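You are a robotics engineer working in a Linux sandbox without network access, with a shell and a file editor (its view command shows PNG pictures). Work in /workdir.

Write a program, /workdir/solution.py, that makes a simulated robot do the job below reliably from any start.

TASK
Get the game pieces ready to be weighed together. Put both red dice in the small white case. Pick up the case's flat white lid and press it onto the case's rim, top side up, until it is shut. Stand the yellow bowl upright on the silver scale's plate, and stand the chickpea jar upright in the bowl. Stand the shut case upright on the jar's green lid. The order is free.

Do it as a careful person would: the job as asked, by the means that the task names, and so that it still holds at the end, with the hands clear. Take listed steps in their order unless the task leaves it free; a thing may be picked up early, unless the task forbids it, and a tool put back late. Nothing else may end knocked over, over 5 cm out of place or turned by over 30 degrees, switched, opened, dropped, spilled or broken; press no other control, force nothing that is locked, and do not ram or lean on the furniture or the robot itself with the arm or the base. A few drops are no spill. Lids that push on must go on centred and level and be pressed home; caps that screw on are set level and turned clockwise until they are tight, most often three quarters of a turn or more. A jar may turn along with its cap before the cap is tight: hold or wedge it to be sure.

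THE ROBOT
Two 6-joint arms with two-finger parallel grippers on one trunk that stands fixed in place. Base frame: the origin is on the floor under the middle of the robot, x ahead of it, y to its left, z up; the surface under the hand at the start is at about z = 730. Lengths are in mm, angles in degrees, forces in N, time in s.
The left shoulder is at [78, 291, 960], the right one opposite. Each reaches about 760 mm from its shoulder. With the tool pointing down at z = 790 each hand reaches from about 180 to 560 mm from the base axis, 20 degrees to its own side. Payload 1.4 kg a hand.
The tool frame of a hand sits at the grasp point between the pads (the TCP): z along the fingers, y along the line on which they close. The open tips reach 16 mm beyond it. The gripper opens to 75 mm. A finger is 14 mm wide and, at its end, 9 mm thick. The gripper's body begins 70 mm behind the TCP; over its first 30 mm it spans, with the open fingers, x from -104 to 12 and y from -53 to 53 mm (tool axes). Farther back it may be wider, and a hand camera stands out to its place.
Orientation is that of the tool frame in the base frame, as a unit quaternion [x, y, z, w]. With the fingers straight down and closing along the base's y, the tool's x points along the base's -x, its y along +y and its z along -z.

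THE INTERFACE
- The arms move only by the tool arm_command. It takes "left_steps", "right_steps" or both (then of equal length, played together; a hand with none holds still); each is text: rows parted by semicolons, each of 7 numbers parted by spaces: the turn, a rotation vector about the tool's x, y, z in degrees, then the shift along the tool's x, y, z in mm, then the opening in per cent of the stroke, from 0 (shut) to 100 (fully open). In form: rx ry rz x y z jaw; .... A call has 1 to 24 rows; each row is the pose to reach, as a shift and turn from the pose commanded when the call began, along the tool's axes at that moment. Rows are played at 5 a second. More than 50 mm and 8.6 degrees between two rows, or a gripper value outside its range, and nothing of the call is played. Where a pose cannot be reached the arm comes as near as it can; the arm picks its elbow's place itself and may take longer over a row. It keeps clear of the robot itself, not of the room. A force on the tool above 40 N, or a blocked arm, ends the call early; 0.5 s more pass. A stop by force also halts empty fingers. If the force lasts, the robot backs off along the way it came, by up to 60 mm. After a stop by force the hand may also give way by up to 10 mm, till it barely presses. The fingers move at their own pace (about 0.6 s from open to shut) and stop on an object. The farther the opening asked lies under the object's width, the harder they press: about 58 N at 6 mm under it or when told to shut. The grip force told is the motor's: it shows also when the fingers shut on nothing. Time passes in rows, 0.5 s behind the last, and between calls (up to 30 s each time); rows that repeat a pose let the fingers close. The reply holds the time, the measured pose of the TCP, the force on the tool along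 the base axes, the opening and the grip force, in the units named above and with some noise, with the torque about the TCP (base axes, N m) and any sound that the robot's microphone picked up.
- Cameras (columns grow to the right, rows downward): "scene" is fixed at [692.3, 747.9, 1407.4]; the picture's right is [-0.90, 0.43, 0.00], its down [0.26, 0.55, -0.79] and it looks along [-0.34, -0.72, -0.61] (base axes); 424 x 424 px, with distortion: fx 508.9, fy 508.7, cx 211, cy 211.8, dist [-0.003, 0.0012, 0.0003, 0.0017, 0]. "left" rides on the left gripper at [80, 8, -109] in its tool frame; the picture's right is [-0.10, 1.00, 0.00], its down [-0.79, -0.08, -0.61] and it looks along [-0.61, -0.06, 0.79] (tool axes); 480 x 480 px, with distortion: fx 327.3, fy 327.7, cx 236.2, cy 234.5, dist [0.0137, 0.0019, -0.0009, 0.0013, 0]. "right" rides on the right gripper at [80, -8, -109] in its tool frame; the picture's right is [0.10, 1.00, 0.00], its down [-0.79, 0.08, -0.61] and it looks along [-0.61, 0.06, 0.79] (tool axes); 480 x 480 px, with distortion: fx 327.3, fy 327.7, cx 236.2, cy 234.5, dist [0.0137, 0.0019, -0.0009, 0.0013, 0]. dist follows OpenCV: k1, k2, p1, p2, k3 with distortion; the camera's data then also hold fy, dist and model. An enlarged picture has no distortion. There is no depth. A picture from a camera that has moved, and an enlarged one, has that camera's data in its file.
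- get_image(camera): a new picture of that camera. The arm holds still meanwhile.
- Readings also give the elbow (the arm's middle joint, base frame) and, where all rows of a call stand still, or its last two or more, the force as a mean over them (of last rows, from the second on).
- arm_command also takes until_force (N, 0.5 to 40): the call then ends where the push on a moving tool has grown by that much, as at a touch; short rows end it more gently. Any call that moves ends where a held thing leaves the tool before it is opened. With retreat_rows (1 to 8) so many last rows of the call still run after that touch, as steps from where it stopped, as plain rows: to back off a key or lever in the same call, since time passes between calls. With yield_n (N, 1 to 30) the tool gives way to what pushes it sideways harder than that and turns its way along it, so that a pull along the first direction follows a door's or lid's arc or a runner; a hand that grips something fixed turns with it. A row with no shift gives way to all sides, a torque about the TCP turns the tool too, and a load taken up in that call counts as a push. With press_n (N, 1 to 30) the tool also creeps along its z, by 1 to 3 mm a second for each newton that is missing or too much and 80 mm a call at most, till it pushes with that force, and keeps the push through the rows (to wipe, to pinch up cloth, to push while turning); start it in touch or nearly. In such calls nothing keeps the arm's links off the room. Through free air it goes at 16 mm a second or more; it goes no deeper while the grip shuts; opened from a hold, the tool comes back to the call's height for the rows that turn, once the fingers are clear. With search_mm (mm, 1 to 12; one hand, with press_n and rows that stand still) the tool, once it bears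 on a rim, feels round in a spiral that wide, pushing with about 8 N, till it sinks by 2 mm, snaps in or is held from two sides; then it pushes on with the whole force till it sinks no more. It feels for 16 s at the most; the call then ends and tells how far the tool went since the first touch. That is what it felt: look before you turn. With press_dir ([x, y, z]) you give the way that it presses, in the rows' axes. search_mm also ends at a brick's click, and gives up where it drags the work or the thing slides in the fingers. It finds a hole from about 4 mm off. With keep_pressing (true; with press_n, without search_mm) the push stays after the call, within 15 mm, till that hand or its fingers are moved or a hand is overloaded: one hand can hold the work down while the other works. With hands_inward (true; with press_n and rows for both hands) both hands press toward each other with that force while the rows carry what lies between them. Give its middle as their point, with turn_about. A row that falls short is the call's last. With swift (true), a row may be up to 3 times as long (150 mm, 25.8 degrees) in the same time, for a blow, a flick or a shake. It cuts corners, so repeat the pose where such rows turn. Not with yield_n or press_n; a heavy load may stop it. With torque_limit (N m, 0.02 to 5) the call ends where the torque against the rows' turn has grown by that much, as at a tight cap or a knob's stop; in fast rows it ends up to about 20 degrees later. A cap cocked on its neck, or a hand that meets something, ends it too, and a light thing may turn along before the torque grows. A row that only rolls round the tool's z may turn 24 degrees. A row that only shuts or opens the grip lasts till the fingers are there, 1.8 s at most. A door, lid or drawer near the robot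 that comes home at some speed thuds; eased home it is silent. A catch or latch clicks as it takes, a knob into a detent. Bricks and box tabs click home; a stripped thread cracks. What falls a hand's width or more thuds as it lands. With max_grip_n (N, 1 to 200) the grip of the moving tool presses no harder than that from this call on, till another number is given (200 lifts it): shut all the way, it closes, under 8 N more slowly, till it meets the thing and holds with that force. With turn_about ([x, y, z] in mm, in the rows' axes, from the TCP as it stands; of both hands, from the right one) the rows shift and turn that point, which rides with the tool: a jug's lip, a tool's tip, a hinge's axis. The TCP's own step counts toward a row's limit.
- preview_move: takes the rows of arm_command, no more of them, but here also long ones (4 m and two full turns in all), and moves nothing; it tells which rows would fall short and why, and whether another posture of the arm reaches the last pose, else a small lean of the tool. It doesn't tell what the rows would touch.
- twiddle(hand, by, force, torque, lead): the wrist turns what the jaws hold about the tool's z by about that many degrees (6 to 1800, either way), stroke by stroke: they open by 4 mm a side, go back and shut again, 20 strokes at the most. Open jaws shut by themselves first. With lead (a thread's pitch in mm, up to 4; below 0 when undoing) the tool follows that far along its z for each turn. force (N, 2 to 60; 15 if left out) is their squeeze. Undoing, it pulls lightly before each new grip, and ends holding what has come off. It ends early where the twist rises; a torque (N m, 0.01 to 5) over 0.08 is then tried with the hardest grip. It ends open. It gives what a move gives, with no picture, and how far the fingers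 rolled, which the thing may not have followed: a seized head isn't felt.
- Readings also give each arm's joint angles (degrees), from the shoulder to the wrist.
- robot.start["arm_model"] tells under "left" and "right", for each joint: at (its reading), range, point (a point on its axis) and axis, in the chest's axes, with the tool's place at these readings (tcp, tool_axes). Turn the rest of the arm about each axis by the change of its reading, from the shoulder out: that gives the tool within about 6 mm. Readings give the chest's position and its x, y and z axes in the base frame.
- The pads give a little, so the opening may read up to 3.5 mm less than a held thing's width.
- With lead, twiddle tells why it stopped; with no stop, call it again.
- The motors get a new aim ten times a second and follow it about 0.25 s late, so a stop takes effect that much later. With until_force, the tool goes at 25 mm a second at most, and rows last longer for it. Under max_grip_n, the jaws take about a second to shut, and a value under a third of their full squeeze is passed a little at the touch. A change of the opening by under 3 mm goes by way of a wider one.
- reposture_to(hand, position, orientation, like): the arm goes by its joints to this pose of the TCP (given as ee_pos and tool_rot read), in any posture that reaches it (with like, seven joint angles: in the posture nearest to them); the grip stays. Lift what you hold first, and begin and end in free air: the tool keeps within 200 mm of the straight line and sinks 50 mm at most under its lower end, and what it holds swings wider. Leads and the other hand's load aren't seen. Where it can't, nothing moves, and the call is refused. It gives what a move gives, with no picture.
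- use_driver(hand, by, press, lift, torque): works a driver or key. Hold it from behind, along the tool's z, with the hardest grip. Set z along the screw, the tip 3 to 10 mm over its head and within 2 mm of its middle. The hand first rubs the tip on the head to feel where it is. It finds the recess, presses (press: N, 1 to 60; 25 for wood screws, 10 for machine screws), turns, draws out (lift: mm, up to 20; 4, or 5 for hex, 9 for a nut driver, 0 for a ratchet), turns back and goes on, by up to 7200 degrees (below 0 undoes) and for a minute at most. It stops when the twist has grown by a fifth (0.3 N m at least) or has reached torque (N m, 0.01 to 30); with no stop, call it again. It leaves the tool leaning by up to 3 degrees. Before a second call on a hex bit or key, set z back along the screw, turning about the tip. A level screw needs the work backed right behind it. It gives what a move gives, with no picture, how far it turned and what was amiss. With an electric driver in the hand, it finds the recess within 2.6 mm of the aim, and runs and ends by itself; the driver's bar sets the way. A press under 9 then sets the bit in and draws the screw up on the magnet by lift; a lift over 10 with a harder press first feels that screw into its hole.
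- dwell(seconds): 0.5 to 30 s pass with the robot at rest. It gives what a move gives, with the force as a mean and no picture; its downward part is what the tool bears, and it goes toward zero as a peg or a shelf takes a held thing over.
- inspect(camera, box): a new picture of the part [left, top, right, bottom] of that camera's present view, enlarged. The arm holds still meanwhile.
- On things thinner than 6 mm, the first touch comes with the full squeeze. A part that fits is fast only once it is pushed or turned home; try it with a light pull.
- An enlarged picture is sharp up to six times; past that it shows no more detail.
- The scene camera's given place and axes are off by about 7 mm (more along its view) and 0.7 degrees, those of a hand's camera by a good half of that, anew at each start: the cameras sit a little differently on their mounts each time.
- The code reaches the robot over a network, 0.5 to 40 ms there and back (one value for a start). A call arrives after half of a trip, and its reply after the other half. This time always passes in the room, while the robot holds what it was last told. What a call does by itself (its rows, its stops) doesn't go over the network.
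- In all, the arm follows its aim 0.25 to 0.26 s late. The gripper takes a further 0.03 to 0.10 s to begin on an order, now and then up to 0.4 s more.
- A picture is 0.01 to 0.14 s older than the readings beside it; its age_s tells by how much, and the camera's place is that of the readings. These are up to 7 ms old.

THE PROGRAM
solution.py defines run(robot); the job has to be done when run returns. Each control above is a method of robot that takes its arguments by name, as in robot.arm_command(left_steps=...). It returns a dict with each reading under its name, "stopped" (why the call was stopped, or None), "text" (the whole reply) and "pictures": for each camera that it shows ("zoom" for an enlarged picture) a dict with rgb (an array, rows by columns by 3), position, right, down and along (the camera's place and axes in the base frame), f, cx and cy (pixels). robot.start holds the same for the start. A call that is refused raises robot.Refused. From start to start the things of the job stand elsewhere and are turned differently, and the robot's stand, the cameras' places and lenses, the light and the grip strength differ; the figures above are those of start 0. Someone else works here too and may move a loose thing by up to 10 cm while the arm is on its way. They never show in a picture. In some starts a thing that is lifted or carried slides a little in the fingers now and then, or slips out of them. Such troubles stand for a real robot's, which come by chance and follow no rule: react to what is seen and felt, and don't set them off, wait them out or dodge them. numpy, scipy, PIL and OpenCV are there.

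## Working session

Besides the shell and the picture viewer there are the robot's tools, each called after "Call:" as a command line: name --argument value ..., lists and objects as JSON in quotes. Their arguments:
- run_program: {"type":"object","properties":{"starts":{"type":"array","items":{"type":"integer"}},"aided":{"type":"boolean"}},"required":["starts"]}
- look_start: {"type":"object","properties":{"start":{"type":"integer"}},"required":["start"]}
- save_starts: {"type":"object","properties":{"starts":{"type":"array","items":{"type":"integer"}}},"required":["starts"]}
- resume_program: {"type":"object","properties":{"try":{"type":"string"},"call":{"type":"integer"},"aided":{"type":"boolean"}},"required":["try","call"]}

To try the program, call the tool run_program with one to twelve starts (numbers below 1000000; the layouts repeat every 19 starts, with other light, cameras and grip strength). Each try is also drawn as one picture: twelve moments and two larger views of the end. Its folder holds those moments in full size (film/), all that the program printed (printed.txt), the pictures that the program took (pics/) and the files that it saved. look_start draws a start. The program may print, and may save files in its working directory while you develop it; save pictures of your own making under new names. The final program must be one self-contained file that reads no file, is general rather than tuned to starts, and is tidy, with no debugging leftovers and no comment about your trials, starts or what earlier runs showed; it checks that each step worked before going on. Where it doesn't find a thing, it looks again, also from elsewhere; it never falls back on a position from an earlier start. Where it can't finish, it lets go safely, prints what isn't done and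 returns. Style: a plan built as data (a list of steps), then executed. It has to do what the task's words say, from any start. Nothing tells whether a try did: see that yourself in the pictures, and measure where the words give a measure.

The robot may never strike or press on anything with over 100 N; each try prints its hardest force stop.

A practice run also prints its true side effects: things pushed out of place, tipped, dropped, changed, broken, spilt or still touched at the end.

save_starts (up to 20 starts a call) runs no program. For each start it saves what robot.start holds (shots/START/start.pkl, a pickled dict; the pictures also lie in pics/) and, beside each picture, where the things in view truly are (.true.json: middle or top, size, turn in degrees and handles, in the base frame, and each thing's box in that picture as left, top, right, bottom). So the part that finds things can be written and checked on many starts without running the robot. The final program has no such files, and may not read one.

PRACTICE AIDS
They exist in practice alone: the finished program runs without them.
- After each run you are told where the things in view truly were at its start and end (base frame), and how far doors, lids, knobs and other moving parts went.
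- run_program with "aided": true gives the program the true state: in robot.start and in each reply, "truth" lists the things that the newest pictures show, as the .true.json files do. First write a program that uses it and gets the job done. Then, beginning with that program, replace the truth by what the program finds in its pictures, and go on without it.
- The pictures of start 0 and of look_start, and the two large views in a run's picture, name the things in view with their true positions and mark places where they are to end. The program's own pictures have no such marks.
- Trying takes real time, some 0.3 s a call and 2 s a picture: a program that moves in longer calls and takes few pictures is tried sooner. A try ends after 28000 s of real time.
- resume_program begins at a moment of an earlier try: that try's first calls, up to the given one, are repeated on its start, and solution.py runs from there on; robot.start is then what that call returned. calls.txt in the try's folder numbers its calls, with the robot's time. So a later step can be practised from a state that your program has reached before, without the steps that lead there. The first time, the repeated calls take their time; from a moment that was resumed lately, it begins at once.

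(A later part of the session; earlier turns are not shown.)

```bash
cd /workdir; cat src/40_chain.py src/50_belief.py
```

```text
# ---------------------------------------------------------------- kinematics

MOVING = [0, 1, 3, 4, 5, 6]


def angle_about(axis, start, end):
    across = (axis[0] * (start[1] * end[2] - start[2] * end[1]) + axis[1] * (start[2] * end[0] - start[0] * end[2])
              + axis[2] * (start[0] * end[1] - start[1] * end[0]))
    return np.degrees(np.arctan2(across, start @ end - (start @ axis) * (end @ axis)))


class Chain:
    """An arm's joints: a turntable, three parallel hinges, a side swing and a roll."""

    def __init__(self, start, side):
        model, chest = start["arm_model"][side], np.array(start["chest position"])
        self.home, self.range = np.array(model["at"])[MOVING], np.array(model["range"])[MOVING]
        self.points, axes = np.array(model["point"])[MOVING] + chest, np.array(model["axis"])[MOVING]
        self.axes = axes / np.linalg.norm(axes, axis=1)[:, None]
        self.tool = pose(Rotation.from_matrix(np.array(model["tool_axes"]).T).as_matrix(), model["tcp"] + chest)
        self.wrist = self.points[5] + self.axes[5] * ((self.points[4] - self.points[5]) @ self.axes[5])

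    def forward(self, joints):
        """The tool's pose, and each joint's axis and a point on it."""
        rotation, shift, axes, points = np.eye(3), np.zeros(3), [], []
        for axis, point, angle in zip(self.axes, self.points, joints - self.home):
            axes.append(rotation @ axis)
            points.append(rotation @ point + shift)
            rotation = rotation @ turn(axis * angle)
            shift = points[-1] - rotation @ point
        return pose(rotation, shift) @ self.tool, np.array(axes), np.array(points)

    def pose(self, joints):
        return self.forward(joints)[0]

    def jacobian(self, joints):
        tool, axes, points = self.forward(joints)
        return np.vstack([np.radians(np.cross(axes, tool[:3, 3] - points)).T, axes.T])

    def solve(self, tool, stretch=False):
        """The joints for a pose of the tool; where the arm is too short, None or its full stretch."""
        axes, points, motion = self.axes, self.points, tool @ inverse(self.tool)
        wrist = apply(motion, self.wrist)
        base = angle_about(axes[0], self.wrist - points[0], wrist - points[0])
        back = turn(-base * axes[0])
        wrist, rotation = points[0] + back @ (wrist - points[0]), back @ motion[:3, :3]
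        pointing, ahead = rotation @ axes[5], np.cross(axes[1], axes[4])
        ahead = ahead * np.sign(ahead @ axes[5])
        sideways = np.clip(pointing @ axes[1], -1, 1)
        swung = ahead * np.sqrt(1 - sideways ** 2) + axes[1] * sideways
        swing, pitch = angle_about(axes[4], axes[5], swung), angle_about(axes[1], ahead, pointing)
        rest = (turn(pitch * axes[1]) @ turn(swing * axes[4])).T @ rotation
        roll = angle_about(axes[5], axes[4], rest @ axes[4])
        reach = wrist - turn(pitch * axes[1]) @ (self.wrist - points[3]) - points[1]
        upper, lower = points[2] - points[1], points[3] - points[2]
        cosine = (reach @ reach - upper @ upper - lower @ lower) / (2 * norm(upper) * norm(lower))
        if abs(cosine) > 1 and not stretch:
            return None
        bent = angle_about(axes[1], upper, lower)
        elbow = np.sign(bent) * np.degrees(np.arccos(np.clip(cosine, -1, 1))) - bent
        shoulder = angle_about(axes[1], upper + turn(elbow * axes[1]) @ lower, reach)
        joints = self.home + [base, shoulder, elbow, pitch - shoulder - elbow, swing, roll]
        middle = self.range.mean(1)
        return middle + (joints - middle + 180) % 360 - 180

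    def room(self, joints):
        """Degrees left to the nearest end of a joint's range."""
        if joints is None:
            return -np.inf
        return min((joints - self.range[:, 0]).min(), (self.range[:, 1] - joints).min())

    def torques(self, joints, payload):
        """Gravity's torque on each joint in N m, from rough masses."""
        tool, axes, points = self.forward(joints)
        masses = [(2, points[2], 1.3), (3, points[3], 1.0), (5, points[5], 0.5),
                  (6, apply(tool, [-45, 0, -85]), 0.6), (6, tool[:3, 3], payload)]
        result = np.zeros(6)
        for carriers, place, mass in masses:
            arms = place - points[:carriers]
            result[:carriers] += 0.0098 * mass * (arms[:, 0] * axes[:carriers, 1] - arms[:, 1] * axes[:carriers, 0])
        return result


# ---------------------------------------------------------------- what is known, and how well

SCENE_DOUBT = [5, 5, 8, 0.5, 0.5, 0.5]
MOUNT_DOUBT = [3, 3, 3.5, 0.3, 0.3, 0.3]
BASE_DOUBT = [3.5, 3.5, 3.5, 0.3, 0.6, 0.1]
JOINT_DOUBT = [0.6, 0.8, 0.8, 2.5, 1.7, 2.4]
SAG_DOUBT = [0.001, 0.07, 0.1, 0.4, 0.4, 0.4]
PLAY_DOUBT = np.array([0.3, 0.3, 0.3, 0.5, 0.5, 0.5])
TABLE_MIDDLE = np.array([400, 240, TABLE + 60])
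PLAUSIBLE, CERTAIN = 0.5, 0.62          # shares of a shape's edge points that a picture must bear out
STANDING = np.array([1, 1, 0.01, 0.01, 0.01, 1])


class Thing:
    """A thing's pose is in the base frame, or in the tool frame of the hand that holds it."""

    def __init__(self, kind):
        self.kind, self.frame, self.holder = kind, None, None

    @property
    def shape(self):
        return SHAPES[self.kind]


class Belief:
    """A Kalman filter over the cameras' mounts, the joints' reading errors and the things' poses."""

    def __init__(self, start, things):
        self.things = {name: Thing(kind) for name, kind in things.items()}
        self.chains = {side: Chain(start, side) for side in SIDES}
        doubts = {"scene": SCENE_DOUBT, **{name: np.zeros(6) for name in things}}
        for side in SIDES:
            doubts.update({(side, "mount"): MOUNT_DOUBT, (side, "base"): BASE_DOUBT, (side, "offset"): JOINT_DOUBT,
                           (side, "sag"): SAG_DOUBT, (side, "play"): PLAY_DOUBT})
        self.slots = {key: slice(6 * i, 6 * i + 6) for i, key in enumerate(doubts)}
        self.state = np.zeros(6 * len(doubts))
        self.spread = np.diag(np.concatenate(list(doubts.values())) ** 2.0)
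        self.footings = {side: self.footing(side) for side in SIDES}
        self.joints, self.readings, self.openings = {}, {}, {}
        self.payloads = dict.fromkeys(SIDES, 0.0)
        self.read(start)
        self.scene = Picture("scene", start["pictures"]["scene"]).given
        self.mounts = {side: inverse(self.readings[side]) @ Picture(side, start["pictures"][side]).given
                       for side in SIDES}

    def read(self, reply):
        """Takes in a reply's readings; the joints' play is partly forgotten as they move."""
        for side, chain in self.chains.items():
            joints = np.array(reply[side + "_joint angles"])[MOVING]
            reading = pose(Rotation.from_quat(reply[side + "_tool_rot"]).as_matrix(), reply[side + "_ee_pos"])
            if side in self.joints:
                if np.abs(twist_between(reading, self.readings[side])).max() < 0.25:
                    joints, reading = self.joints[side], self.readings[side]
                moved = np.abs(joints - self.joints[side])
                kept = np.exp(-(moved + 0.3 * moved.max()) / 25)
                slot = self.slots[side, "play"]
                self.state[slot] *= kept
                self.spread[slot] *= kept[:, None]
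                self.spread[:, slot] *= kept
                self.spread[slot, slot] += np.diag(PLAY_DOUBT ** 2 * (1 - kept ** 2))
            self.joints[side], self.readings[side] = joints, reading
            self.openings[side] = reply[side + "_gripper_width"]

    def part(self, key):
        return self.state[self.slots[key]]

    def picker(self, key):
        result = np.zeros((6, len(self.state)))
        result[:, self.slots[key]] = np.eye(6)
        return result

    def joint_errors(self, side, joints):
        """The matrix that gives the true joint angles less the read ones from the state."""
        load = self.chains[side].torques(joints, self.payloads[side])
        return (self.picker((side, "offset")) + self.picker((side, "play"))
                + load[:, None] * self.picker((side, "sag")))

    def footing(self, side):
        """The twist of a whole arm per unit of the state.

        The readings are taken to be about right in the middle of the table, whatever the joints' offsets.
        """
        chain = self.chains[side]
        slope = chain.jacobian(chain.solve(tool_pose(TABLE_MIDDLE * [1, SIDES[side], 1], 0, 90)))
        slope[3:] = 0
        return self.picker((side, "base")) - slope @ self.picker((side, "offset"))

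    def hand_at(self, side, reading, joints):
        """The true pose of a tool at some reading, and its twist per unit of the state."""
        chain, errors = self.chains[side], self.joint_errors(side, joints)
        true = joints + errors @ self.state
        frame = nudged(reading, twist_between(chain.pose(joints), chain.pose(true)))
        slope = lever(frame[:3, 3] - TABLE_MIDDLE * [1, SIDES[side], 1]) @ self.footings[side]
        return nudged(frame, slope @ self.state), slope + chain.jacobian(true) @ errors

    def hand(self, side):
        return self.hand_at(side, self.readings[side], self.joints[side])

    def reading_for(self, side, frame):
        """What the motors read when the tool is truly at this pose."""
        reading = frame
        for _ in range(3):
            joints = self.chains[side].solve(reading, stretch=True)
            reading = nudged(reading, twist_between(self.hand_at(side, reading, joints)[0], frame))
        return reading

    def riding(self, side, local, key):
        hand, slope = self.hand(side)
        frame = hand @ nudged(local, self.part(key))
        return frame, lever(frame[:3, 3] - hand[:3, 3]) @ slope + both(hand[:3, :3]) @ self.picker(key)

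    def camera(self, camera):
        if camera in SIDES:
            return self.riding(camera, self.mounts[camera], (camera, "mount"))
        frame = self.scene @ nudged(np.eye(4), self.part("scene"))
        return frame, both(self.scene[:3, :3]) @ self.picker("scene")

    def target(self, name):
        if name in SIDES:
            return self.hand(name)
        thing = self.things[name]
        if thing.holder:
            return self.riding(thing.holder, thing.frame, name)
        return nudged(thing.frame, self.part(name)), self.picker(name)

    def pose(self, name):
        return self.target(name)[0]

    def relation(self, origin, target):
        """One located frame in the axes of another, with its twist per unit of the state."""
        (base, base_slope), (frame, slope) = origin, target
        slope = both(base[:3, :3].T) @ (slope - lever(frame[:3, 3] - base[:3, 3]) @ base_slope)
        return inverse(base) @ frame, slope

    def doubt(self, name, other):
        """The standard deviations of one pose against another."""
        slope = self.relation(self.target(other), self.target(name))[1]
        return np.sqrt(np.diag(slope @ self.spread @ slope.T))

    def put(self, name, frame, doubt, holder=None):
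        """Starts afresh with a thing at a pose in the base frame."""
        thing, slot = self.things[name], self.slots[name]
        thing.holder, thing.frame = holder, inverse(self.pose(holder)) @ frame if holder else frame
        self.state[slot] = self.spread[slot] = self.spread[:, slot] = 0
        self.spread[slot, slot] = np.diag(np.square(doubt))

    def loosen(self, name, doubt):
        slot = self.slots[name]
        self.spread[slot, slot] += np.diag(np.square(doubt))

    def correct(self, relation, measured, information):
        """Takes in a measured pose; `relation` gives the expected one for the present state."""
        prior = self.state.copy()
        for _ in range(3):
            expected, slope = relation()
            gain = self.spread @ slope.T @ np.linalg.solve(
                np.eye(6) + information @ slope @ self.spread @ slope.T, information)
            self.state = prior + gain @ (twist_between(expected, measured) + slope @ (self.state - prior))
        self.spread -= gain @ slope @ self.spread
        self.spread = (self.spread + self.spread.T) / 2

    def screens(self, camera, name):
        """Everything that may stand between a camera and the named thing, in camera axes."""
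        view, result = inverse(self.camera(camera)[0]), []
        for other, thing in self.things.items():
            if other != name and thing.frame is not None:
                frame = view @ self.pose(other)
                if frame[2, 3] > -thing.shape.radius and not (other == "bowl" and self.in_bowl(name)):
                    result += [Screen(frame, planes, 1.0 if other == "scale" else -0.7) for planes in thing.shape.hulls]
        for side, chain in self.chains.items():
            hand, own = view @ self.pose(side), side == camera
            held = name in self.things and self.things[name].holder == side
            if name != side:
                result += [Screen(hand @ pose(None, [0, sign * self.openings[side] / 2, 0]), planes,
                                  -1.0 if own or held else -4)
                           for sign, hulls in FINGER_HULLS.items() for planes in hulls]
            result.append(Screen(hand, PALM_HULL, -1 if own else -8))
            if not own:
                result += [Screen(hand, WRIST_HULL, -8), Screen(hand, CAMERA_HULL, -5)]
                _, axes, points = chain.forward(self.joints[side])
                for start, end in (points[1:3], points[2:4]):
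                    along = (end - start) / norm(end - start)
                    link = pose(np.column_stack([np.cross(axes[1], along), axes[1], along]), start)
                    result.append(Screen(view @ link, LINK_HULL, -5))
        return result

    def in_bowl(self, name):
        return name in self.known() and norm((self.pose(name) - self.pose("bowl"))[:2, 3]) < BOWL_RADIUS

    def expectation(self, camera, name):
        """A thing's shape and pose as a camera should see it, its slope, and what may hide it."""
        shape = open_fingers(self.openings[name]) if name in SIDES else self.things[name].shape
        return shape, *self.relation(self.camera(camera), self.target(name)), self.screens(camera, name)

    def share(self, picture, name):
        """How much of a thing's outline a camera should have in view."""
        shape, frame, _, screens = self.expectation(picture.camera, name)
        return traces_of(picture, shape, frame, screens, 30)[1]

    def spot(self, name, camera, frame, doubt):
        """Starts afresh with a thing that a camera shows on the ray toward this pose."""
        self.put(name, frame, [150, 150, *doubt[2:]])
        seen = inverse(self.camera(camera)[0]) @ frame
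        ray, information = seen[:3, 3] / norm(seen[:3, 3]), np.zeros((6, 6))
        information[:3, :3] = (np.eye(3) - np.outer(ray, ray)) / doubt[0] ** 2
        self.correct(lambda: self.relation(self.camera(camera), self.target(name)), seen, information)

    def sight(self, picture, name, least=PLAUSIBLE):
        """Looks for a thing, or a hand's fingers, where it is expected, and learns from the fit.

        Gives the fit's quality if it is there, 0 if it is not, None if too little of it is in view.
        """
        shape, frame, slope, screens = self.expectation(picture.camera, name)
        traces, share = traces_of(picture, shape, frame, screens, 30)
        if share < 0.25 or shape.radius * picture.focus[0] / norm(frame[:3, 3]) < 7:
            return None
        floor = np.r_[np.array([0.15, 0.15, 0.4]) + norm(frame[:3, 3]) * np.array([3e-4, 3e-4, 0.004 + 0.12 / shape.radius]),
                      np.full(3, 0.25 + 12 / shape.radius)]
        aim = both(Rotation.align_vectors([frame[:3, 3] / norm(frame[:3, 3])], [UP])[0].as_matrix())
        floor = aim @ np.diag(floor ** 2) @ aim.T
        spread = slope @ self.spread @ slope.T
        fit = fit_shape(picture, shape, frame, spread + floor, screens)
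        debug.last = fit, share, -1
        if fit is None or fit.count < 12 or fit.quality < least:
            return 0.0 if share > 0.5 else None
        information = np.linalg.solve(np.eye(6) + fit.information @ floor, fit.information)
        miss = twist_between(frame, fit.frame)
        strain = miss @ np.linalg.solve(np.eye(6) + information @ spread, information) @ miss
        debug.last = fit, share, strain
        if strain > 45:
            return 0.0
        self.correct(lambda: self.relation(self.camera(picture.camera), self.target(name)), fit.frame, information)
        return fit.quality

    def snapshot(self):
        return copy.deepcopy((self.state, self.spread, self.joints, self.readings,
                              [(thing.frame, thing.holder) for thing in self.things.values()]))

    def restore(self, snapshot):
        self.state, self.spread, self.joints, self.readings, places = copy.deepcopy(snapshot)
        for thing, place in zip(self.things.values(), places):
            thing.frame, thing.holder = place

    def suppose(self, side, frame):
        """Sets an arm as if it stood at a pose, to judge the view from there."""
        self.readings[side] = self.reading_for(side, frame)
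        self.joints[side] = self.chains[side].solve(self.readings[side], stretch=True)

    def known(self):
        return [name for name, thing in self.things.items() if thing.frame is not None]

    def forget(self, name):
        self.things[name].frame = self.things[name].holder = None
```

```bash
cd /workdir; cat src/60_arm.py src/70_eyes.py src/75_grips.py
```

```text
# ---------------------------------------------------------------- moving an arm

FULL_OPENING = 75.0
SLANT = tool_pose([0, 0, 0], 0, 60)[:3, :3]
TRUNK_FRONT, CLEAR_HEIGHT = 85.0, 1010.0
SOUNDS = ("snap",)
BEARING = 4.0            # N upward on the tool that friction alone does not give


class Trouble(Exception):
    """A move, a grip or a look did not go as planned."""


class Room:
    """The table, the robot's trunk and the things as obstacles for one hand and what it holds."""

    def __init__(self, belief, opening, load=None, skip=()):
        self.points, self.margins = hand_skin(opening)
        if load is not None:
            shape, frame = load
            carried = apply(frame, np.vstack([edge.points[::3] for edge in shape.edges]))
            self.points = np.vstack([self.points, carried])
            self.margins = np.r_[self.margins, np.zeros(len(carried))]
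        self.things = [(inverse(belief.pose(name)), thing.shape) for name, thing in belief.things.items()
                       if thing.frame is not None and not thing.holder and name not in skip]

    def clearance(self, points, margins):
        """How far some points keep from the things, beyond their margins."""
        least, margins = np.inf, np.broadcast_to(margins, len(points))
        for view, shape in self.things:
            local = apply(view, points)
            near = (np.hypot(local[:, 0], local[:, 1]) < shape.radius + 45) & (local[:, 2] < shape.height + 45)
            if near.any():
                for planes in shape.hulls:
                    outside = (local[near] @ planes[:, :3].T + planes[:, 3]).max(1)
                    least = min(least, (outside - margins[near]).min())
        return least

    def gap(self, hand, slack=0.0):
        """The least gap left at this pose of the hand; the table's counts for `slack` more."""
        points = apply(hand, self.points)
        return min((points[:, 2] - TABLE - self.margins).min() + slack, points[:, 0].min() - TRUNK_FRONT + 20,
                   self.clearance(points, self.margins))


class Arm:
    """Brings one tool to true poses. `aim` is the pose last commanded, in the motors' own terms."""

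    def __init__(self, robot, belief, side):
        self.robot, self.belief, self.side, self.chain = robot, belief, side, belief.chains[side]
        self.aim, self.opening, self.force = belief.readings[side], FULL_OPENING, np.zeros(3)
        self.load, self.heard = None, []

    def pose(self):
        return self.belief.pose(self.side)

    def width(self):
        return self.belief.openings[self.side]

    def holds(self, width):
        return abs(self.width() - width) < 5 and self.width() > 1.0

    def room(self, skip=()):
        load = None
        if self.load:
            load = self.belief.things[self.load].shape, inverse(self.pose()) @ self.belief.pose(self.load)
        return Room(self.belief, self.width(), load, skip)

    def polar(self, frame):
        """A pose as reach, bearing, height, yaw off the bearing, and lean."""
        offset = frame[:3, 3] - self.chain.points[0]
        bearing, yaw = heading(offset), heading(frame[:3, 1]) - 90
        lean = unturn(turn(-UP * yaw) @ frame[:3, :3] @ SLANT.T)
        return np.r_[np.hypot(*offset[:2]), bearing, frame[2, 3], wrapped(yaw - bearing), lean]

    def framed(self, polar):
        reach, bearing, height, yaw = polar[:4]
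        place = self.chain.points[0] + turn(UP * bearing) @ [reach, 0, 0]
        return pose(turn(UP * (bearing + yaw)) @ turn(polar[4:]) @ SLANT, [place[0], place[1], height])

    def reaches(self, frame, bend=14):
        """Whether the tool gets to a true pose, with the elbow still bent by so many degrees."""
        shift = self.belief.footings[self.side][:3] @ self.belief.state
        joints = self.chain.solve(shifted(frame, -shift))
        if joints is None or joints[2] < bend:
            return False
        return min(self.chain.room(joints), self.chain.room(joints - self.belief.part((self.side, "offset")))) > bend / 4

    def awkwardness(self, frame):
        reach, _, _, yaw = self.polar(frame)[:4]
        return (yaw / 22) ** 2 + (max(0, reach - 420) / 40) ** 2 / 2 + (max(0, 260 - reach) / 20) ** 2

    def can_place(self, frame, rise, room, bend):
        return self.reaches(frame, bend) and self.reaches(shifted(frame, UP * rise), bend) and room.gap(frame, 10) > 5

    def between(self, start, end, step):
        """Poses from one to another that swing round the shoulder and keep a carried thing level."""
        first, last = self.polar(start), self.polar(end)
        change = last - first
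        length = norm([change[0], np.radians(change[1]) * max(first[0], last[0]), change[2]])
        angle = abs(change[1] + change[3]) + norm(change[4:])
        count = int(max(length / step, angle / min(7.5, step / 4))) + 1
        return [self.framed(first + change * k / count) for k in range(1, count + 1)]

    def play(self, aims, **options):
        for first in range(0, len(aims), 24):
            part = aims[first:first + 24]
            steps = [inverse(self.aim) @ aim for aim in part]
            rows = [(*unturn(step[:3, :3]), *step[:3, 3], 100 * self.opening / FULL_OPENING) for step in steps]
            text = ";".join(" ".join(f"{value:.2f}" for value in row) for row in rows)
            reply = self.robot.arm_command(**{self.side + "_steps": text}, **options)
            self.belief.read(reply)
            self.aim, self.force = part[-1], np.array(reply[self.side + "_ft_force"])
            self.heard += [sound for sound in SOUNDS if sound in str(reply.get("heard"))]
            debug.heard(reply)
            if reply["stopped"] or "out of reach" in reply["text"]:
                self.aim = self.belief.readings[self.side]
                raise Trouble(reply["stopped"] or "a pose is out of reach")

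    def nudge(self, twist, step=8, rests=1):
        count = int(max(norm(twist[:3]) / step, norm(twist[3:]) / min(7.5, step / 2))) + 1
        aims = [nudged(self.aim, twist * k / count) for k in range(1, count + 1)]
        self.play(aims + aims[-1:] * rests)

    def miss(self, goal):
        """The twist by which the reading has to change for the tool to be at a true pose."""
        return twist_between(self.belief.readings[self.side], self.belief.reading_for(self.side, goal))

    def settle(self, goal, tolerance, step=8):
        """Corrects the aim until the tool rests within some mm of a pose; tells whether it does."""
        gain = 1.0
        for _ in range(9):
            miss = self.miss(goal)
            if norm(miss[:3] * [1, 1, 0.7]) < tolerance and norm(miss[3:]) < 0.4 + 0.4 * tolerance:
                return True
            if self.force[2] > BEARING and miss[2] < 0:
                return False
            self.nudge(miss * gain, step)
            gain = 0.8
        return False

    def grip(self, opening):
        rows = 2 + int(abs(opening - self.width()) / 25)
        self.opening = opening
        self.play([self.aim] * rows)

    def route(self, goal, room):
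        """Corner poses of a free way to a pose: straight there, or else over the obstacles."""
        start = self.pose()
        wanted = [min(20, room.gap(end) - 3) for end in (start, goal)]
        lowest = max(start[2, 3], goal[2, 3])
        for height in [None, *np.arange(lowest, 1130, 25)]:
            corners = [start, goal]
            if height is not None:
                corners[1:1] = [self.raised(start, height), self.raised(goal, height)]
            way = [frame for a, b in zip(corners, corners[1:]) for frame in self.between(a, b, 25)]
            ends = [[norm((frame - end)[:3, 3]) for end in (start, goal)] for frame in way]
            if all(room.gap(frame) > min(20, wanted[0] + a / 5, wanted[1] + b / 5) for frame, (a, b) in zip(way, ends)) \
                    and all(self.reaches(frame, 6) for frame in way[1:]):
                return corners[1:]
        raise Trouble("there is no free way")

    def raised(self, frame, height):
        """The pose at another height, drawn in toward the shoulder as far as the reach demands."""
        polar = self.polar(frame)
        polar[2] = height
        while polar[0] > 300 and not self.reaches(self.framed(polar), 20):
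            polar[0] -= 15
        return self.framed(polar)

    def follow(self, corners):
        """Passes through true poses in free air, keeping the lead that makes up for a load's weight."""
        lead = twist_between(self.belief.readings[self.side], self.aim) * (self.belief.payloads[self.side] > 0.1)
        aims = [self.aim]
        for corner in corners:
            aim = nudged(self.belief.reading_for(self.side, corner), lead)
            aims += self.between(aims[-1], aim, 28 if self.load else 45)
        self.play(aims[1:] + aims[-1:] * 2)

    def travel(self, goal):
        self.follow(self.route(goal, self.room()))

    def lower(self, goal):
        """Creeps down to a pose, correcting sideways, until it is there or something stops it."""
        gaps = [-self.miss(goal)[2]]
        while gaps[-1] > 0.7 and self.force[2] < BEARING and len(gaps) < 25:
            if len(gaps) > 3 and gaps[-1] < 8 and gaps[-4] - gaps[-1] < 1.2:
                break
            step = 0.6 * self.miss(goal)
            step[2] = -np.clip(0.4 * gaps[-1], 2.5, 10)
            self.nudge(step, 4)
            gaps.append(-self.miss(goal)[2])
        debug("   lower", len(gaps), self.miss(goal), self.force)

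    def bear(self, goal, force, sound=None):
        """Pushes straight down from where the tool is, up to a force or until a sound is heard."""
        for depth in range(6, 100, 6):
            reading, miss = self.belief.readings[self.side], self.miss(goal)
            self.nudge(twist_between(self.aim, nudged(reading, np.r_[0, 0, -depth, miss[3:]])), 5)
            if self.force[2] > force or sound in self.heard or self.miss(goal)[2] > 12:
                break
        debug("   bear", depth, self.miss(goal), self.force, self.heard)

    def relax(self):
        """Aims at the pose that the tool has, so that it springs nowhere when the fingers move."""
        for _ in range(2):
            self.nudge(twist_between(self.aim, self.belief.readings[self.side]), 10)

    def lift_off(self):
        """Raises the fingertips just clear of what they touch."""
        self.relax()
        level = self.belief.readings[self.side]
        for _ in range(10):
            miss = twist_between(self.belief.readings[self.side], level)
            if miss[2] < -0.7:
                return
            self.nudge(np.r_[0.6 * miss[:2], 2, 0.6 * miss[3:]])

    def rise(self):
        """Goes straight up over all that stands on the table."""
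        start = self.pose()
        if start[2, 3] < CLEAR_HEIGHT - 20:
            self.follow([self.raised(start, height) for height in np.linspace(start[2, 3], CLEAR_HEIGHT, 4)[1:]])
# ---------------------------------------------------------------- looking

FOUND_DOUBT = np.array([5, 5, 0.01, 0.01, 0.01, 9])
RIVAL_YAWS = {"die": (0, 22, 45, 67), "scale": (0, 180)}
HELD_DRIFT = np.array([0.7, 0.2, 0.7, 0.3, 1.0, 0.3])
HELD_SLIDE = np.array([6, 1, 6, 2, 10, 2])


class Eyes:
    """Takes pictures and feeds them to the belief."""

    def __init__(self, robot, belief):
        self.robot, self.belief = robot, belief
        self.views = {camera: Picture(camera, data) for camera, data in robot.start["pictures"].items()}

    def picture(self, camera):
        self.views[camera] = Picture(camera, self.robot.get_image(camera=camera)["pictures"][camera])
        return self.views[camera]

    def close_up(self, camera, names, margin=12):
        """An enlarged picture of the place where some things are thought to be, if that is in view."""
        view, into, corners = self.views[camera], inverse(self.belief.camera(camera)[0]), []
        for name in names:
            shape = self.belief.things[name].shape
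            seen = apply(into @ self.belief.pose(name), UP * shape.height / 2)
            middle = view.project(seen)
            if seen[2] > 40 and 0 < middle.min() and middle.max() < view.size:
                radius = (np.hypot(shape.radius, shape.height / 2) + margin) * view.focus[0] / seen[2]
                corners += [middle - radius, middle + radius]
        if not corners:
            return None
        low, high = np.min(corners, 0), np.max(corners, 0)
        side = int(np.clip((high - low).max(), view.size / 6, view.size - 2))
        left, top = np.clip((low + high - side) / 2, 0, view.size - side).astype(int).tolist()
        reply = self.robot.inspect(camera=camera, box=[left, top, left + side, top + side])
        return Picture(camera, reply["pictures"]["zoom"])

    def recognise(self, picture, name):
        """Sights a thing, allowing for a nudge or a slide in the fingers if it isn't just where it was."""
        belief, held = self.belief, self.belief.things[name].holder
        belief.loosen(name, HELD_DRIFT if held else 0.25 * STANDING)
        verdict = belief.sight(picture, name)
        debug.note(name, verdict)
        if verdict == 0:
            saved = belief.snapshot()
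            belief.loosen(name, HELD_SLIDE if held else 7 * STANDING)
            verdict = belief.sight(picture, name, CERTAIN)
            debug.note("(again)", verdict)
            if not verdict:
                belief.restore(saved)
        return verdict

    def study(self, picture, names=None):
        """Sights the known things in a picture, the large ones first; gives each one's verdict."""
        if picture is None:
            return {}
        things = self.belief.things
        names = sorted(names or self.belief.known(), key=lambda name: -things[name].shape.radius)
        verdicts = {name: self.recognise(picture, name) for name in names}
        debug.flush(picture)
        return verdicts

    def look(self, camera, *wanted):
        """Looks with one camera, and closer at wanted things that it misses; gives the verdicts."""
        if camera not in SIDES:
            if not any(self.belief.share(self.views[camera], name) > 0.3 for name in wanted):
                return {}
            return self.study(self.close_up(camera, wanted), wanted)
        verdicts = self.study(self.picture(camera))
        for name in wanted:
            if verdicts[name] == 0:
                verdicts.update(self.study(self.close_up(camera, [name]), [name]))
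        return verdicts

    def crowded(self, name, frame):
        """Whether another thing already stands at a place."""
        belief, shape = self.belief, self.belief.things[name].shape
        for other in belief.known():
            taken = belief.things[other].shape
            apart = norm((belief.pose(other) - frame)[:2, 3])
            if other != name and not belief.things[other].holder and abs(belief.pose(other)[2, 3] - frame[2, 3]) < 5 \
                    and apart < 0.5 * (shape.radius + taken.radius) + 12:
                return True
        return False

    def search(self, name, picture, height):
        """Looks for a thing all over a picture; a find counts only if a close-up bears it out."""
        belief, camera, kind = self.belief, picture.camera, self.belief.things[name].kind
        eye, saved = belief.camera(camera)[0], belief.snapshot()
        guesses = red_spots(picture, eye, height) if kind == "die" \
            else candidates(picture, SHAPES[kind], eye, height, belief.screens(camera, name))
        for guess in guesses:
            if self.crowded(name, guess):
                continue
            belief.spot(name, camera, guess, FOUND_DOUBT)
            closer, trials = self.close_up(camera, [name], 20), []
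            for yaw in RIVAL_YAWS.get(kind, (0,)) if closer else ():
                belief.restore(saved)
                belief.spot(name, camera, guess @ upright([0, 0, 0], yaw), FOUND_DOUBT)
                trials.append((belief.sight(closer, name) or 0, belief.snapshot()))
                debug.note(f"search {name}", trials[-1][0])
            quality, state = max(trials, key=lambda trial: trial[0], default=(0, saved))
            debug.flush(picture)
            if quality >= CERTAIN:
                belief.restore(state)
                return True
            belief.restore(saved)
        return False
# ---------------------------------------------------------------- grips

# frame: the tool in the thing's axes; way: the direction of the approach in tool axes; depth: how
# far the tips pass the thing's top; width: what the shut fingers should read.
Grasp = namedtuple("Grasp", "frame way depth opening width cost")
PAD = np.array([-2.0, 0.0, 10.0])


def level_grasps(height, clearance, sides, pitches, spare, depth):
    """Grips with the fingers closing level; `sides` lists each azimuth with the width across it."""
    result = []
    for azimuth, width, cost in sides:
        for pitch in pitches:
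            frame = tool_pose([0, 0, 0], azimuth, pitch)
            frame = shifted(frame, UP * height - apply(frame, PAD))
            frame = shifted(frame, UP * max(0, clearance - apply(frame, FINGER[0])[:, 2].min()))
            result.append(Grasp(frame, UP, depth, min(width + spare, FULL_OPENING), width, cost + (90 - pitch) / 2))
    return result


def rim_grasps():
    """Grips on the bowl's wall, one finger inside, leaning along the rim by various angles."""
    result = []
    for azimuth in range(0, 360, 15):
        for flip in (0, 180):
            for lean in (0, 15, 30, 42, 52, 60):
                wall = pose(turn([-17, 0, 0]) @ turn([0, 0, flip]), [0, 63.0, 41.0])
                slope = tool_pose([0, 0, 0], 0, 90 - lean)
                frame = upright([0, 0, 0], azimuth) @ wall @ shifted(slope, -apply(slope, PAD))
                result.append(Grasp(frame, -slope[2, :3], 24, 42, 4, lean / 2))
    return result


STEEP, ANY_PITCH = (90, 82, 74, 66, 58, 50), (90, 80, 70, 60, 50, 42, 35, 29, 23, 18)
GRASPS = {
    "die": level_grasps(8, 4.0, [(a, 16, 0) for a in range(0, 360, 90)], STEEP, 24, 15),
    "lid": level_grasps(4, 0.5, [(0, 39, 0), (180, 39, 0), (90, 55, 8), (270, 55, 8)], STEEP, 22, 10),
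    "bowl": rim_grasps(),
    "jar": level_grasps(104, 0, [(a, 57, 0) for a in range(0, 360, 15)], ANY_PITCH, 30, 38),
    "shut case": level_grasps(58, 0, [(0, 39, 0), (180, 39, 0), (90, 55, 8), (270, 55, 8)], ANY_PITCH, 24, 38),
}


def backed(frame, way, distance):
    return frame @ pose(None, -distance * np.asarray(way))
```

```bash
cd /workdir; cat src/80_job.py src/90_plan.py
```

```text
# ---------------------------------------------------------------- the job

THINGS = {"bowl": "bowl", "jar": "jar", "scale": "scale", "case": "case", "lid": "lid", "die 1": "die", "die 2": "die"}
MASSES = {"bowl": 0.2, "jar": 0.35}
STAND_OFF = 45
# Where a hand goes to look about: reach, bearing, azimuth (both toward its own side) and pitch.
OUTLOOKS = [(270, -10, -15, 70), (270, 10, 20, 88), (270, -25, -70, 88), (270, 20, 55, 70), (400, 0, 0, 75),
            (400, -20, -50, 70)]
# A place for a thing: what it stands on (None for the table), the poses on that which will do, and
# how high above them the thing is brought in.
Seat = namedtuple("Seat", "support frames rise")


class Job:
    """Finds, fetches and sets down the things."""

    def __init__(self, robot):
        self.belief = Belief(robot.start, THINGS)
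        self.eyes = Eyes(robot, self.belief)
        self.arms = {side: Arm(robot, self.belief, side) for side in SIDES}
        self.working, self.grasp, self.stowed, self.ground = None, None, set(), []
        self.heights = dict.fromkeys(THINGS, TABLE)
        for side in SIDES:
            self.belief.sight(self.eyes.views[side], side)

    # ---- finding things

    def park(self, arm):
        sign = SIDES[arm.side]
        arm.travel(tool_pose([260, 440 * sign, CLEAR_HEIGHT], 30 * sign, 80))

    def use(self, arm):
        """Makes way for one arm."""
        for other in self.arms.values():
            if other is not arm and self.working in (None, other):
                other.rise()
                self.park(other)
        self.working = arm

    def outlooks(self):
        """Yields new pictures from all cameras, then from one place after another."""
        first = [self.working.side] if self.working else []
        for camera in dict.fromkeys([*first, "scene", *SIDES]):
            yield self.eyes.picture(camera)
        carrier = next((arm for arm in self.arms.values() if arm.load), None)
        for arm in self.arms.values():
            arm.rise()
            if arm is carrier:
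                arm.travel(arm.framed(np.r_[380, 30 * SIDES[arm.side], arm.polar(arm.pose())[2], 0,
                                            arm.polar(arm.pose())[4:]]))
            else:
                self.park(arm)
        yield self.eyes.picture("scene")
        for arm in self.arms.values():
            sign = SIDES[arm.side]
            for reach, bearing, azimuth, pitch in OUTLOOKS if arm is not carrier else ():
                self.working = self.working if carrier else arm
                place = arm.framed(np.r_[reach, bearing * sign, CLEAR_HEIGHT, 0, 0, 0, 0])[:3, 3]
                arm.travel(tool_pose(place, azimuth * sign, pitch))
                yield self.eyes.picture(arm.side)
            if arm is not carrier:
                self.park(arm)

    def find(self, names):
        """Searches for those of the things whose place is not known."""
        missing = [name for name in names if name not in self.belief.known()]
        outlooks = self.outlooks()
        while missing:
            picture = next(outlooks, None)
            if picture is None:
                raise Trouble("can't find the " + " and the ".join(missing))
            self.eyes.study(picture)
            for name in list(missing):
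                if any(self.eyes.search(name, picture, height) for height in {TABLE, self.heights[name]}):
                    missing.remove(name)
                    self.heights[name] = self.belief.pose(name)[2, 3]
                    self.ground.append(self.belief.pose(name)[:2, 3])
                    debug("found", name, picture.camera, self.belief.pose(name)[:3, 3])

    def lose(self, name):
        self.belief.forget(name)
        raise Trouble(f"the {name} is not where it was")

    # ---- choosing an arm and a grip

    def goals(self, seat):
        support = self.belief.pose(seat.support) if seat.support else np.eye(4)
        return [support @ frame for frame in seat.frames]

    def placings(self, arm, local, seat):
        """The hand's poses that bring a thing, held at `local`, to a seat; the easiest first."""
        hands = [goal @ inverse(local) for goal in self.goals(seat)]
        return sorted(((arm.awkwardness(hand), k, hand) for k, hand in enumerate(hands)), key=lambda p: p[:2])

    def choose(self, name, frame, seat):
        """The easiest arm and grip that take a thing from a pose to a seat, or None."""
        grasps = GRASPS[self.belief.things[name].kind]
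        picks = [(grasp.cost + arm.awkwardness(frame @ grasp.frame), arm, grasp)
                 for arm in self.arms.values() for grasp in grasps]
        picks = sorted((pick for pick in picks if pick[0] < 130), key=lambda pick: pick[0])
        rooms = {opening: [Room(self.belief, opening, None, skip) for skip in ([name], [name, seat.support])]
                 for opening in {grasp.opening for grasp in grasps}}
        for bend in (36, 22, 12):
            best = (np.inf, None, None)
            for cost, arm, grasp in picks:
                hand, (here, there) = frame @ grasp.frame, rooms[grasp.opening]
                start = backed(hand, grasp.way, grasp.depth + STAND_OFF)
                if cost >= best[0] or not all(arm.reaches(f, bend) for f in (hand, start, shifted(hand, 30 * UP))) \
                        or min(here.gap(hand, 10), here.gap(start)) < 5:
                    continue
                for more, _, end in self.placings(arm, inverse(grasp.frame), seat)[:5]:
                    if cost + more < best[0] and arm.can_place(end, seat.rise, there, bend):
                        best = (cost + more, arm, grasp)
            if best[1]:
                return best[1:]
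        return None

    def rests(self, name):
        """Yields free seats on the table, among the places where things have been seen to stand."""
        shape, outline = self.belief.things[name].shape, ConvexHull(self.ground, qhull_options="QJ").equations
        others = Room(self.belief, 0, None, [name])
        places = [np.array([x, y, TABLE]) for x in range(280, 640, 20) for y in range(-460, 480, 20)]
        taken = []
        for place in sorted(places, key=lambda p: norm(p[:2] - [460, 0])):
            if (outline[:, :2] @ place[:2] + outline[:, 2]).max() < 10 - shape.radius / 2 \
                    and all(norm(place - other) > 60 for other in taken) \
                    and others.clearance(place + circle(shape.radius, 10, steps=16), 0) > 20 \
                    and others.clearance(place + circle(shape.radius / 2, 10, steps=8), 0) > 20:
                taken.append(place)
                if not shape.period:
                    yield Seat(None, [upright(place, yaw) for yaw in range(0, 360, 10)], 35)
                for yaw in range(0, shape.period, 45):
                    yield Seat(None, [upright(place, yaw + more) for more in range(0, 360, shape.period)], 35)

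    # ---- fetching and setting down

    def fetch(self, name, seat):
        """Gets a thing into a hand that can bring it to a seat, by way of the table if need be."""
        self.find([name, seat.support])
        if self.belief.things[name].holder:
            return
        choice = self.choose(name, self.belief.pose(name), seat)
        if choice is None:
            for rest in itertools.islice(self.rests(name), 24):
                first = self.choose(name, self.goals(rest)[0], seat) and self.choose(name, self.belief.pose(name), rest)
                if first:
                    self.pick(name, *first)
                    self.set_down(rest)
                    raise Trouble(f"the {name} needed another grip")
            raise Trouble(f"no grip takes the {name} to the {seat.support}")
        self.pick(name, *choice)

    def pick(self, name, arm, grasp):
        belief = self.belief
        debug("pick", name, arm.side, arm.polar(belief.pose(name) @ grasp.frame))
        self.use(arm)
        self.grasp = grasp

        def goal(distance):
            return backed(belief.pose(name) @ grasp.frame, grasp.way, distance)

        arm.grip(grasp.opening)
        arm.travel(goal(grasp.depth + STAND_OFF))
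        if not self.eyes.look(arm.side, name)[name]:
            self.lose(name)
        arm.settle(goal(grasp.depth + 14), 3, 12)
        if not self.eyes.look(arm.side, name)[name]:
            self.lose(name)
        arm.settle(goal(grasp.depth + 12), 2)
        arm.settle(goal(0), 1.5, 6)
        debug("  at grasp", arm.miss(goal(0)), arm.force)
        debug.truth(name)
        if name == "lid":
            arm.bear(goal(0), BEARING)
        if arm.force[2] > 3:
            arm.lift_off()
        if norm(arm.miss(goal(0))[:3]) > 9:
            raise Trouble(f"the fingers did not get round the {name}")
        arm.grip(0)
        debug("  width", arm.width())
        if not arm.holds(grasp.width):
            self.lose(name)
        belief.put(name, belief.pose(name), [2, 2, 2, 3, 3, 3], arm.side)
        arm.load, belief.payloads[arm.side] = name, MASSES.get(name, 0.0)
        lifted = shifted(arm.pose(), 35 * UP)
        arm.settle(lifted, 5)
        self.eyes.look(arm.side, name)
        debug.truth(name)
        if not arm.holds(grasp.width):
            raise Trouble(f"the {name} slipped out")

    def vantage(self, arm, name, around):
        """A pose near another, with the same lean, from which the hand's camera sees a thing well."""
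        belief, room, saved = self.belief, arm.room(), self.belief.snapshot()
        ahead = turn(UP * (heading(around[:3, 1]) - 90))
        shifts = [ahead @ [-back, side, up] for back in (0, 50, 100, 150) for side in (0, 55, -55, 110, -110)
                  for up in (0, 45)]
        best = (-1, around)
        for shift in sorted(shifts, key=norm):
            frame = shifted(around, shift)
            if best[0] < 0.6 - norm(shift) / 800 and arm.reaches(frame) and room.gap(frame) > 15:
                belief.suppose(arm.side, frame)
                merit = min(belief.share(self.eyes.views[arm.side], name), 0.6) - norm(shift) / 800
                best = max(best, (merit, frame), key=lambda b: b[0])
        belief.restore(saved)
        return best[1]

    def bring(self, seat):
        """Carries the held thing over a seat; gives a function for the hand's pose some mm above it."""
        belief, arm = self.belief, self.working
        name = arm.load

        def local():
            return inverse(arm.pose()) @ belief.pose(name)

        room = Room(belief, arm.width(), None, [seat.support])
        ways = [k for bend in (30, 10) for _, k, hand in self.placings(arm, local(), seat)
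                if arm.can_place(hand, seat.rise, room, bend)]
        if not ways:
            self.put_away()
            raise Trouble(f"the {name} can't get there as it is held")

        def goal(height):
            return shifted(self.goals(seat)[ways[0]] @ inverse(local()), UP * height)

        if seat.support:
            arm.travel(self.vantage(arm, seat.support, goal(seat.rise)))
            if not (self.eyes.look(arm.side, seat.support, name)[seat.support]
                    or self.eyes.look("scene", seat.support).get(seat.support)):
                self.lose(seat.support)
        arm.travel(goal(seat.rise))
        return goal

    def home_in(self, goal, seat, height, tolerance):
        """Settles the held thing some mm over its seat, by a fresh look at both."""
        arm = self.working
        names = [name for name in (seat.support, arm.load) if name]
        arm.settle(goal(height + 3), 2.5)
        verdicts = {**self.eyes.look("scene", *names), **{
            name: verdict for name, verdict in self.eyes.look(arm.side, *names).items() if verdict is not None}}
        if not arm.holds(self.grasp.width):
            raise Trouble(f"the {arm.load} slipped out")
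        if verdicts.get(seat.support) == 0 and not self.eyes.look("scene", seat.support).get(seat.support):
            arm.settle(goal(seat.rise), 5)
            self.lose(seat.support)
        arm.settle(goal(height), tolerance)
        debug.truth(*names)

    def let_go(self, opening):
        """Opens the relaxed hand, and gives the name and pose of what it held."""
        arm = self.working
        arm.relax()
        name, frame = arm.load, self.belief.pose(arm.load)
        arm.load, self.belief.payloads[arm.side] = None, 0.0
        self.belief.forget(name)
        arm.grip(opening)
        return name, frame

    def withdraw(self):
        arm, grasp = self.working, self.grasp
        start = arm.pose()
        arm.settle(backed(start, grasp.way, grasp.depth + 8), 6, 7)
        arm.settle(backed(start, grasp.way, grasp.depth + STAND_OFF), 15, 20)

    def set_down(self, seat):
        """Stands the held thing on a seat and draws the hand back."""
        arm, goal = self.working, self.bring(seat)
        self.home_in(goal, seat, 16, 1.5)
        arm.lower(goal(0))
        arm.bear(goal(0), 3)
        debug.truth(arm.load)
        if abs(arm.miss(goal(0))[2]) > 12:
            arm.settle(goal(seat.rise), 5)
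            raise Trouble(f"the {arm.load} did not come down where it should")
        name, frame = self.let_go(self.grasp.opening)
        self.heights[name] = self.goals(seat)[0][2, 3]
        self.belief.put(name, upright([*frame[:2, 3], self.heights[name]], heading(frame[:3, 0])), 4 * STANDING)
        self.withdraw()
        debug.truth(name)

    def put_away(self):
        """Stands the held thing on any free part of the table."""
        arm = self.working
        local, room = inverse(arm.pose()) @ self.belief.pose(arm.load), Room(self.belief, arm.width())
        for rest in self.rests(arm.load):
            if any(arm.can_place(hand, rest.rise, room, 30) for _, _, hand in self.placings(arm, local, rest)):
                return self.set_down(rest)
        raise Trouble(f"there is no room for the {arm.load}")

    def recover(self):
        """Frees an empty hand from wherever it was stopped."""
        arm = self.working
        if arm is None or arm.load and arm.holds(self.grasp.width):
            return
        if arm.load:
            self.let_go(arm.width())
        if arm.pose()[2, 3] < CLEAR_HEIGHT - 20:
            arm.relax()
            arm.grip(self.grasp.opening)
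            self.withdraw()

    def confirm(self, name, support):
        """A thing's pose on its support as seen now, free to lean; it counts as lost if none shows it."""
        belief, arm, frame = self.belief, self.working, self.belief.pose(name)
        belief.loosen(name, [2, 2, 1.5, 3, 3, 2])
        seen = self.eyes.look(arm.side, support, name)[name]
        seen = self.eyes.look("scene", support, name).get(name) or seen
        if not seen:
            arm.travel(self.vantage(arm, name, shifted(arm.pose(), 30 * UP)))
            seen = self.eyes.look(arm.side, support, name)[name]
        if not seen:
            self.lose(name)
        return inverse(belief.pose(support)) @ belief.pose(name)
# ---------------------------------------------------------------- the steps

def turned_seats(place, step):
    return [upright(place, yaw) for yaw in range(0, 360, step)]


def put_die_in(job, name, support):
    """Lowers a die into the case's mouth and lets it go; then no die may lie anywhere else."""
    seat = Seat(support, turned_seats(UP * (CASE_HEIGHT - 4), 90), 45)
    job.fetch(name, seat)
    arm, goal = job.working, job.bring(seat)
    job.home_in(goal, seat, 18, 1.5)
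    arm.lower(goal(0))
    if norm(arm.miss(goal(0))[:2]) > 4 or not arm.holds(job.grasp.width):
        arm.settle(goal(25), 4)
        raise Trouble(f"the {name} is not over the case's mouth")
    job.let_go(arm.width() + 6)
    arm.settle(shifted(arm.pose(), 50 * UP), 8, 10)
    if not job.eyes.look(arm.side, support)[support]:
        job.belief.forget(support)
    for picture in (job.eyes.views[arm.side], job.eyes.picture("scene")):
        if job.eyes.search(name, picture, TABLE):
            raise Trouble(f"the {name} lies outside the case")
    debug.truth("die", "case")


def press_lid_on(job, name, support):
    """Sets the lid over the rim and presses until it snaps home."""
    seat = Seat(support, turned_seats(UP * LID_SEAT, 180), 50)
    job.fetch(name, seat)
    arm, goal = job.working, job.bring(seat)
    arm.settle(goal(32), 2.5)
    job.eyes.look(arm.side, support, name)
    job.home_in(goal, seat, 18, 0.8)
    arm.heard.clear()
    arm.lower(goal(2))
    arm.bear(goal(0), 14, "snap")
    debug.truth(name, support)
    if "snap" not in arm.heard:
        arm.relax()
        arm.settle(goal(30), 4, 6)
        raise Trouble("the lid did not snap home")
    arm.bear(goal(0), 10)
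    job.let_go(job.grasp.opening)
    job.belief.things[support].kind = "shut case"
    job.belief.loosen(support, 2 * STANDING)
    job.withdraw()
    debug.truth(name, support)
    if not job.eyes.look(arm.side, support)[support]:
        job.belief.forget(support)


def stand_on(job, name, support, place, rise, leeway):
    """Stands a thing upright at a place on its support, and sees that it stays within some mm of it."""
    seat = Seat(support, turned_seats(place, 10), rise)
    job.fetch(name, seat)
    job.set_down(seat)
    frame = job.confirm(name, support)
    debug("  stands", frame[:3, 3] - place, tilt(frame))
    if norm(frame[:3, 3] - place) > leeway or tilt(frame) > 7:
        raise Trouble(f"the {name} stands badly on the {support}")


def stand_bowl(job, name, support):
    """The bowl goes on the plate's middle, or a little nearer where the stack would be at arm's length."""
    scale = job.belief.pose(support)
    middle = apply(scale, PLATE_MIDDLE)
    back = min(((arm.chain.points[0] - middle) * [1, 1, 0] for arm in job.arms.values()), key=norm)
    shift = back / norm(back) * np.clip(norm(back) - 660, 0, 22)
    stand_on(job, name, support, PLATE_MIDDLE + scale[:3, :3].T @ shift, 40, 18)


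def stand_jar(job, name, support):
    stand_on(job, name, support, UP * BOWL_FLOOR, 75, 12)


def stand_case(job, name, support):
    stand_on(job, name, support, UP * JAR_HEIGHT, 32, 12)


Step = namedtuple("Step", "words action thing support after")
PLAN = [
    Step("put the first die in the case", put_die_in, "die 1", "case", ()),
    Step("put the second die in the case", put_die_in, "die 2", "case", ()),
    Step("press the lid onto the case", press_lid_on, "lid", "case", ("die 1", "die 2")),
    Step("stand the bowl on the scale", stand_bowl, "bowl", "scale", ()),
    Step("stand the jar in the bowl", stand_jar, "jar", "bowl", ("bowl",)),
    Step("stand the case on the jar", stand_case, "case", "jar", ("lid", "jar")),
]
ATTEMPTS = 5


def attempt(robot, job, action, *arguments):
    """Runs an action; tells whether it worked, and leaves the hands fit to go on if it didn't."""
    try:
        action(*arguments)
        return True
    except (Trouble, robot.Refused) as trouble:
        print("  trouble:", trouble)
    try:
        job.recover()
    except (Trouble, robot.Refused) as trouble:
        print("  trouble:", trouble)
    return False


def run(robot):
    job, done = Job(robot), set()
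    attempt(robot, job, job.find, THINGS)
    for step in PLAN:
        if done.issuperset(step.after):
            print(step.words)
            for _ in range(ATTEMPTS):
                if attempt(robot, job, job.find, [step.thing, step.support]) \
                        and attempt(robot, job, step.action, job, step.thing, step.support):
                    done.add(step.thing)
                    break
            if job.working and job.working.load:
                attempt(robot, job, job.put_away)
    for arm in job.arms.values():
        attempt(robot, job, job.park, arm)
    undone = [step.words for step in PLAN if step.thing not in done]
    print("not done: " + "; ".join(undone) if undone else "the job is done")
```

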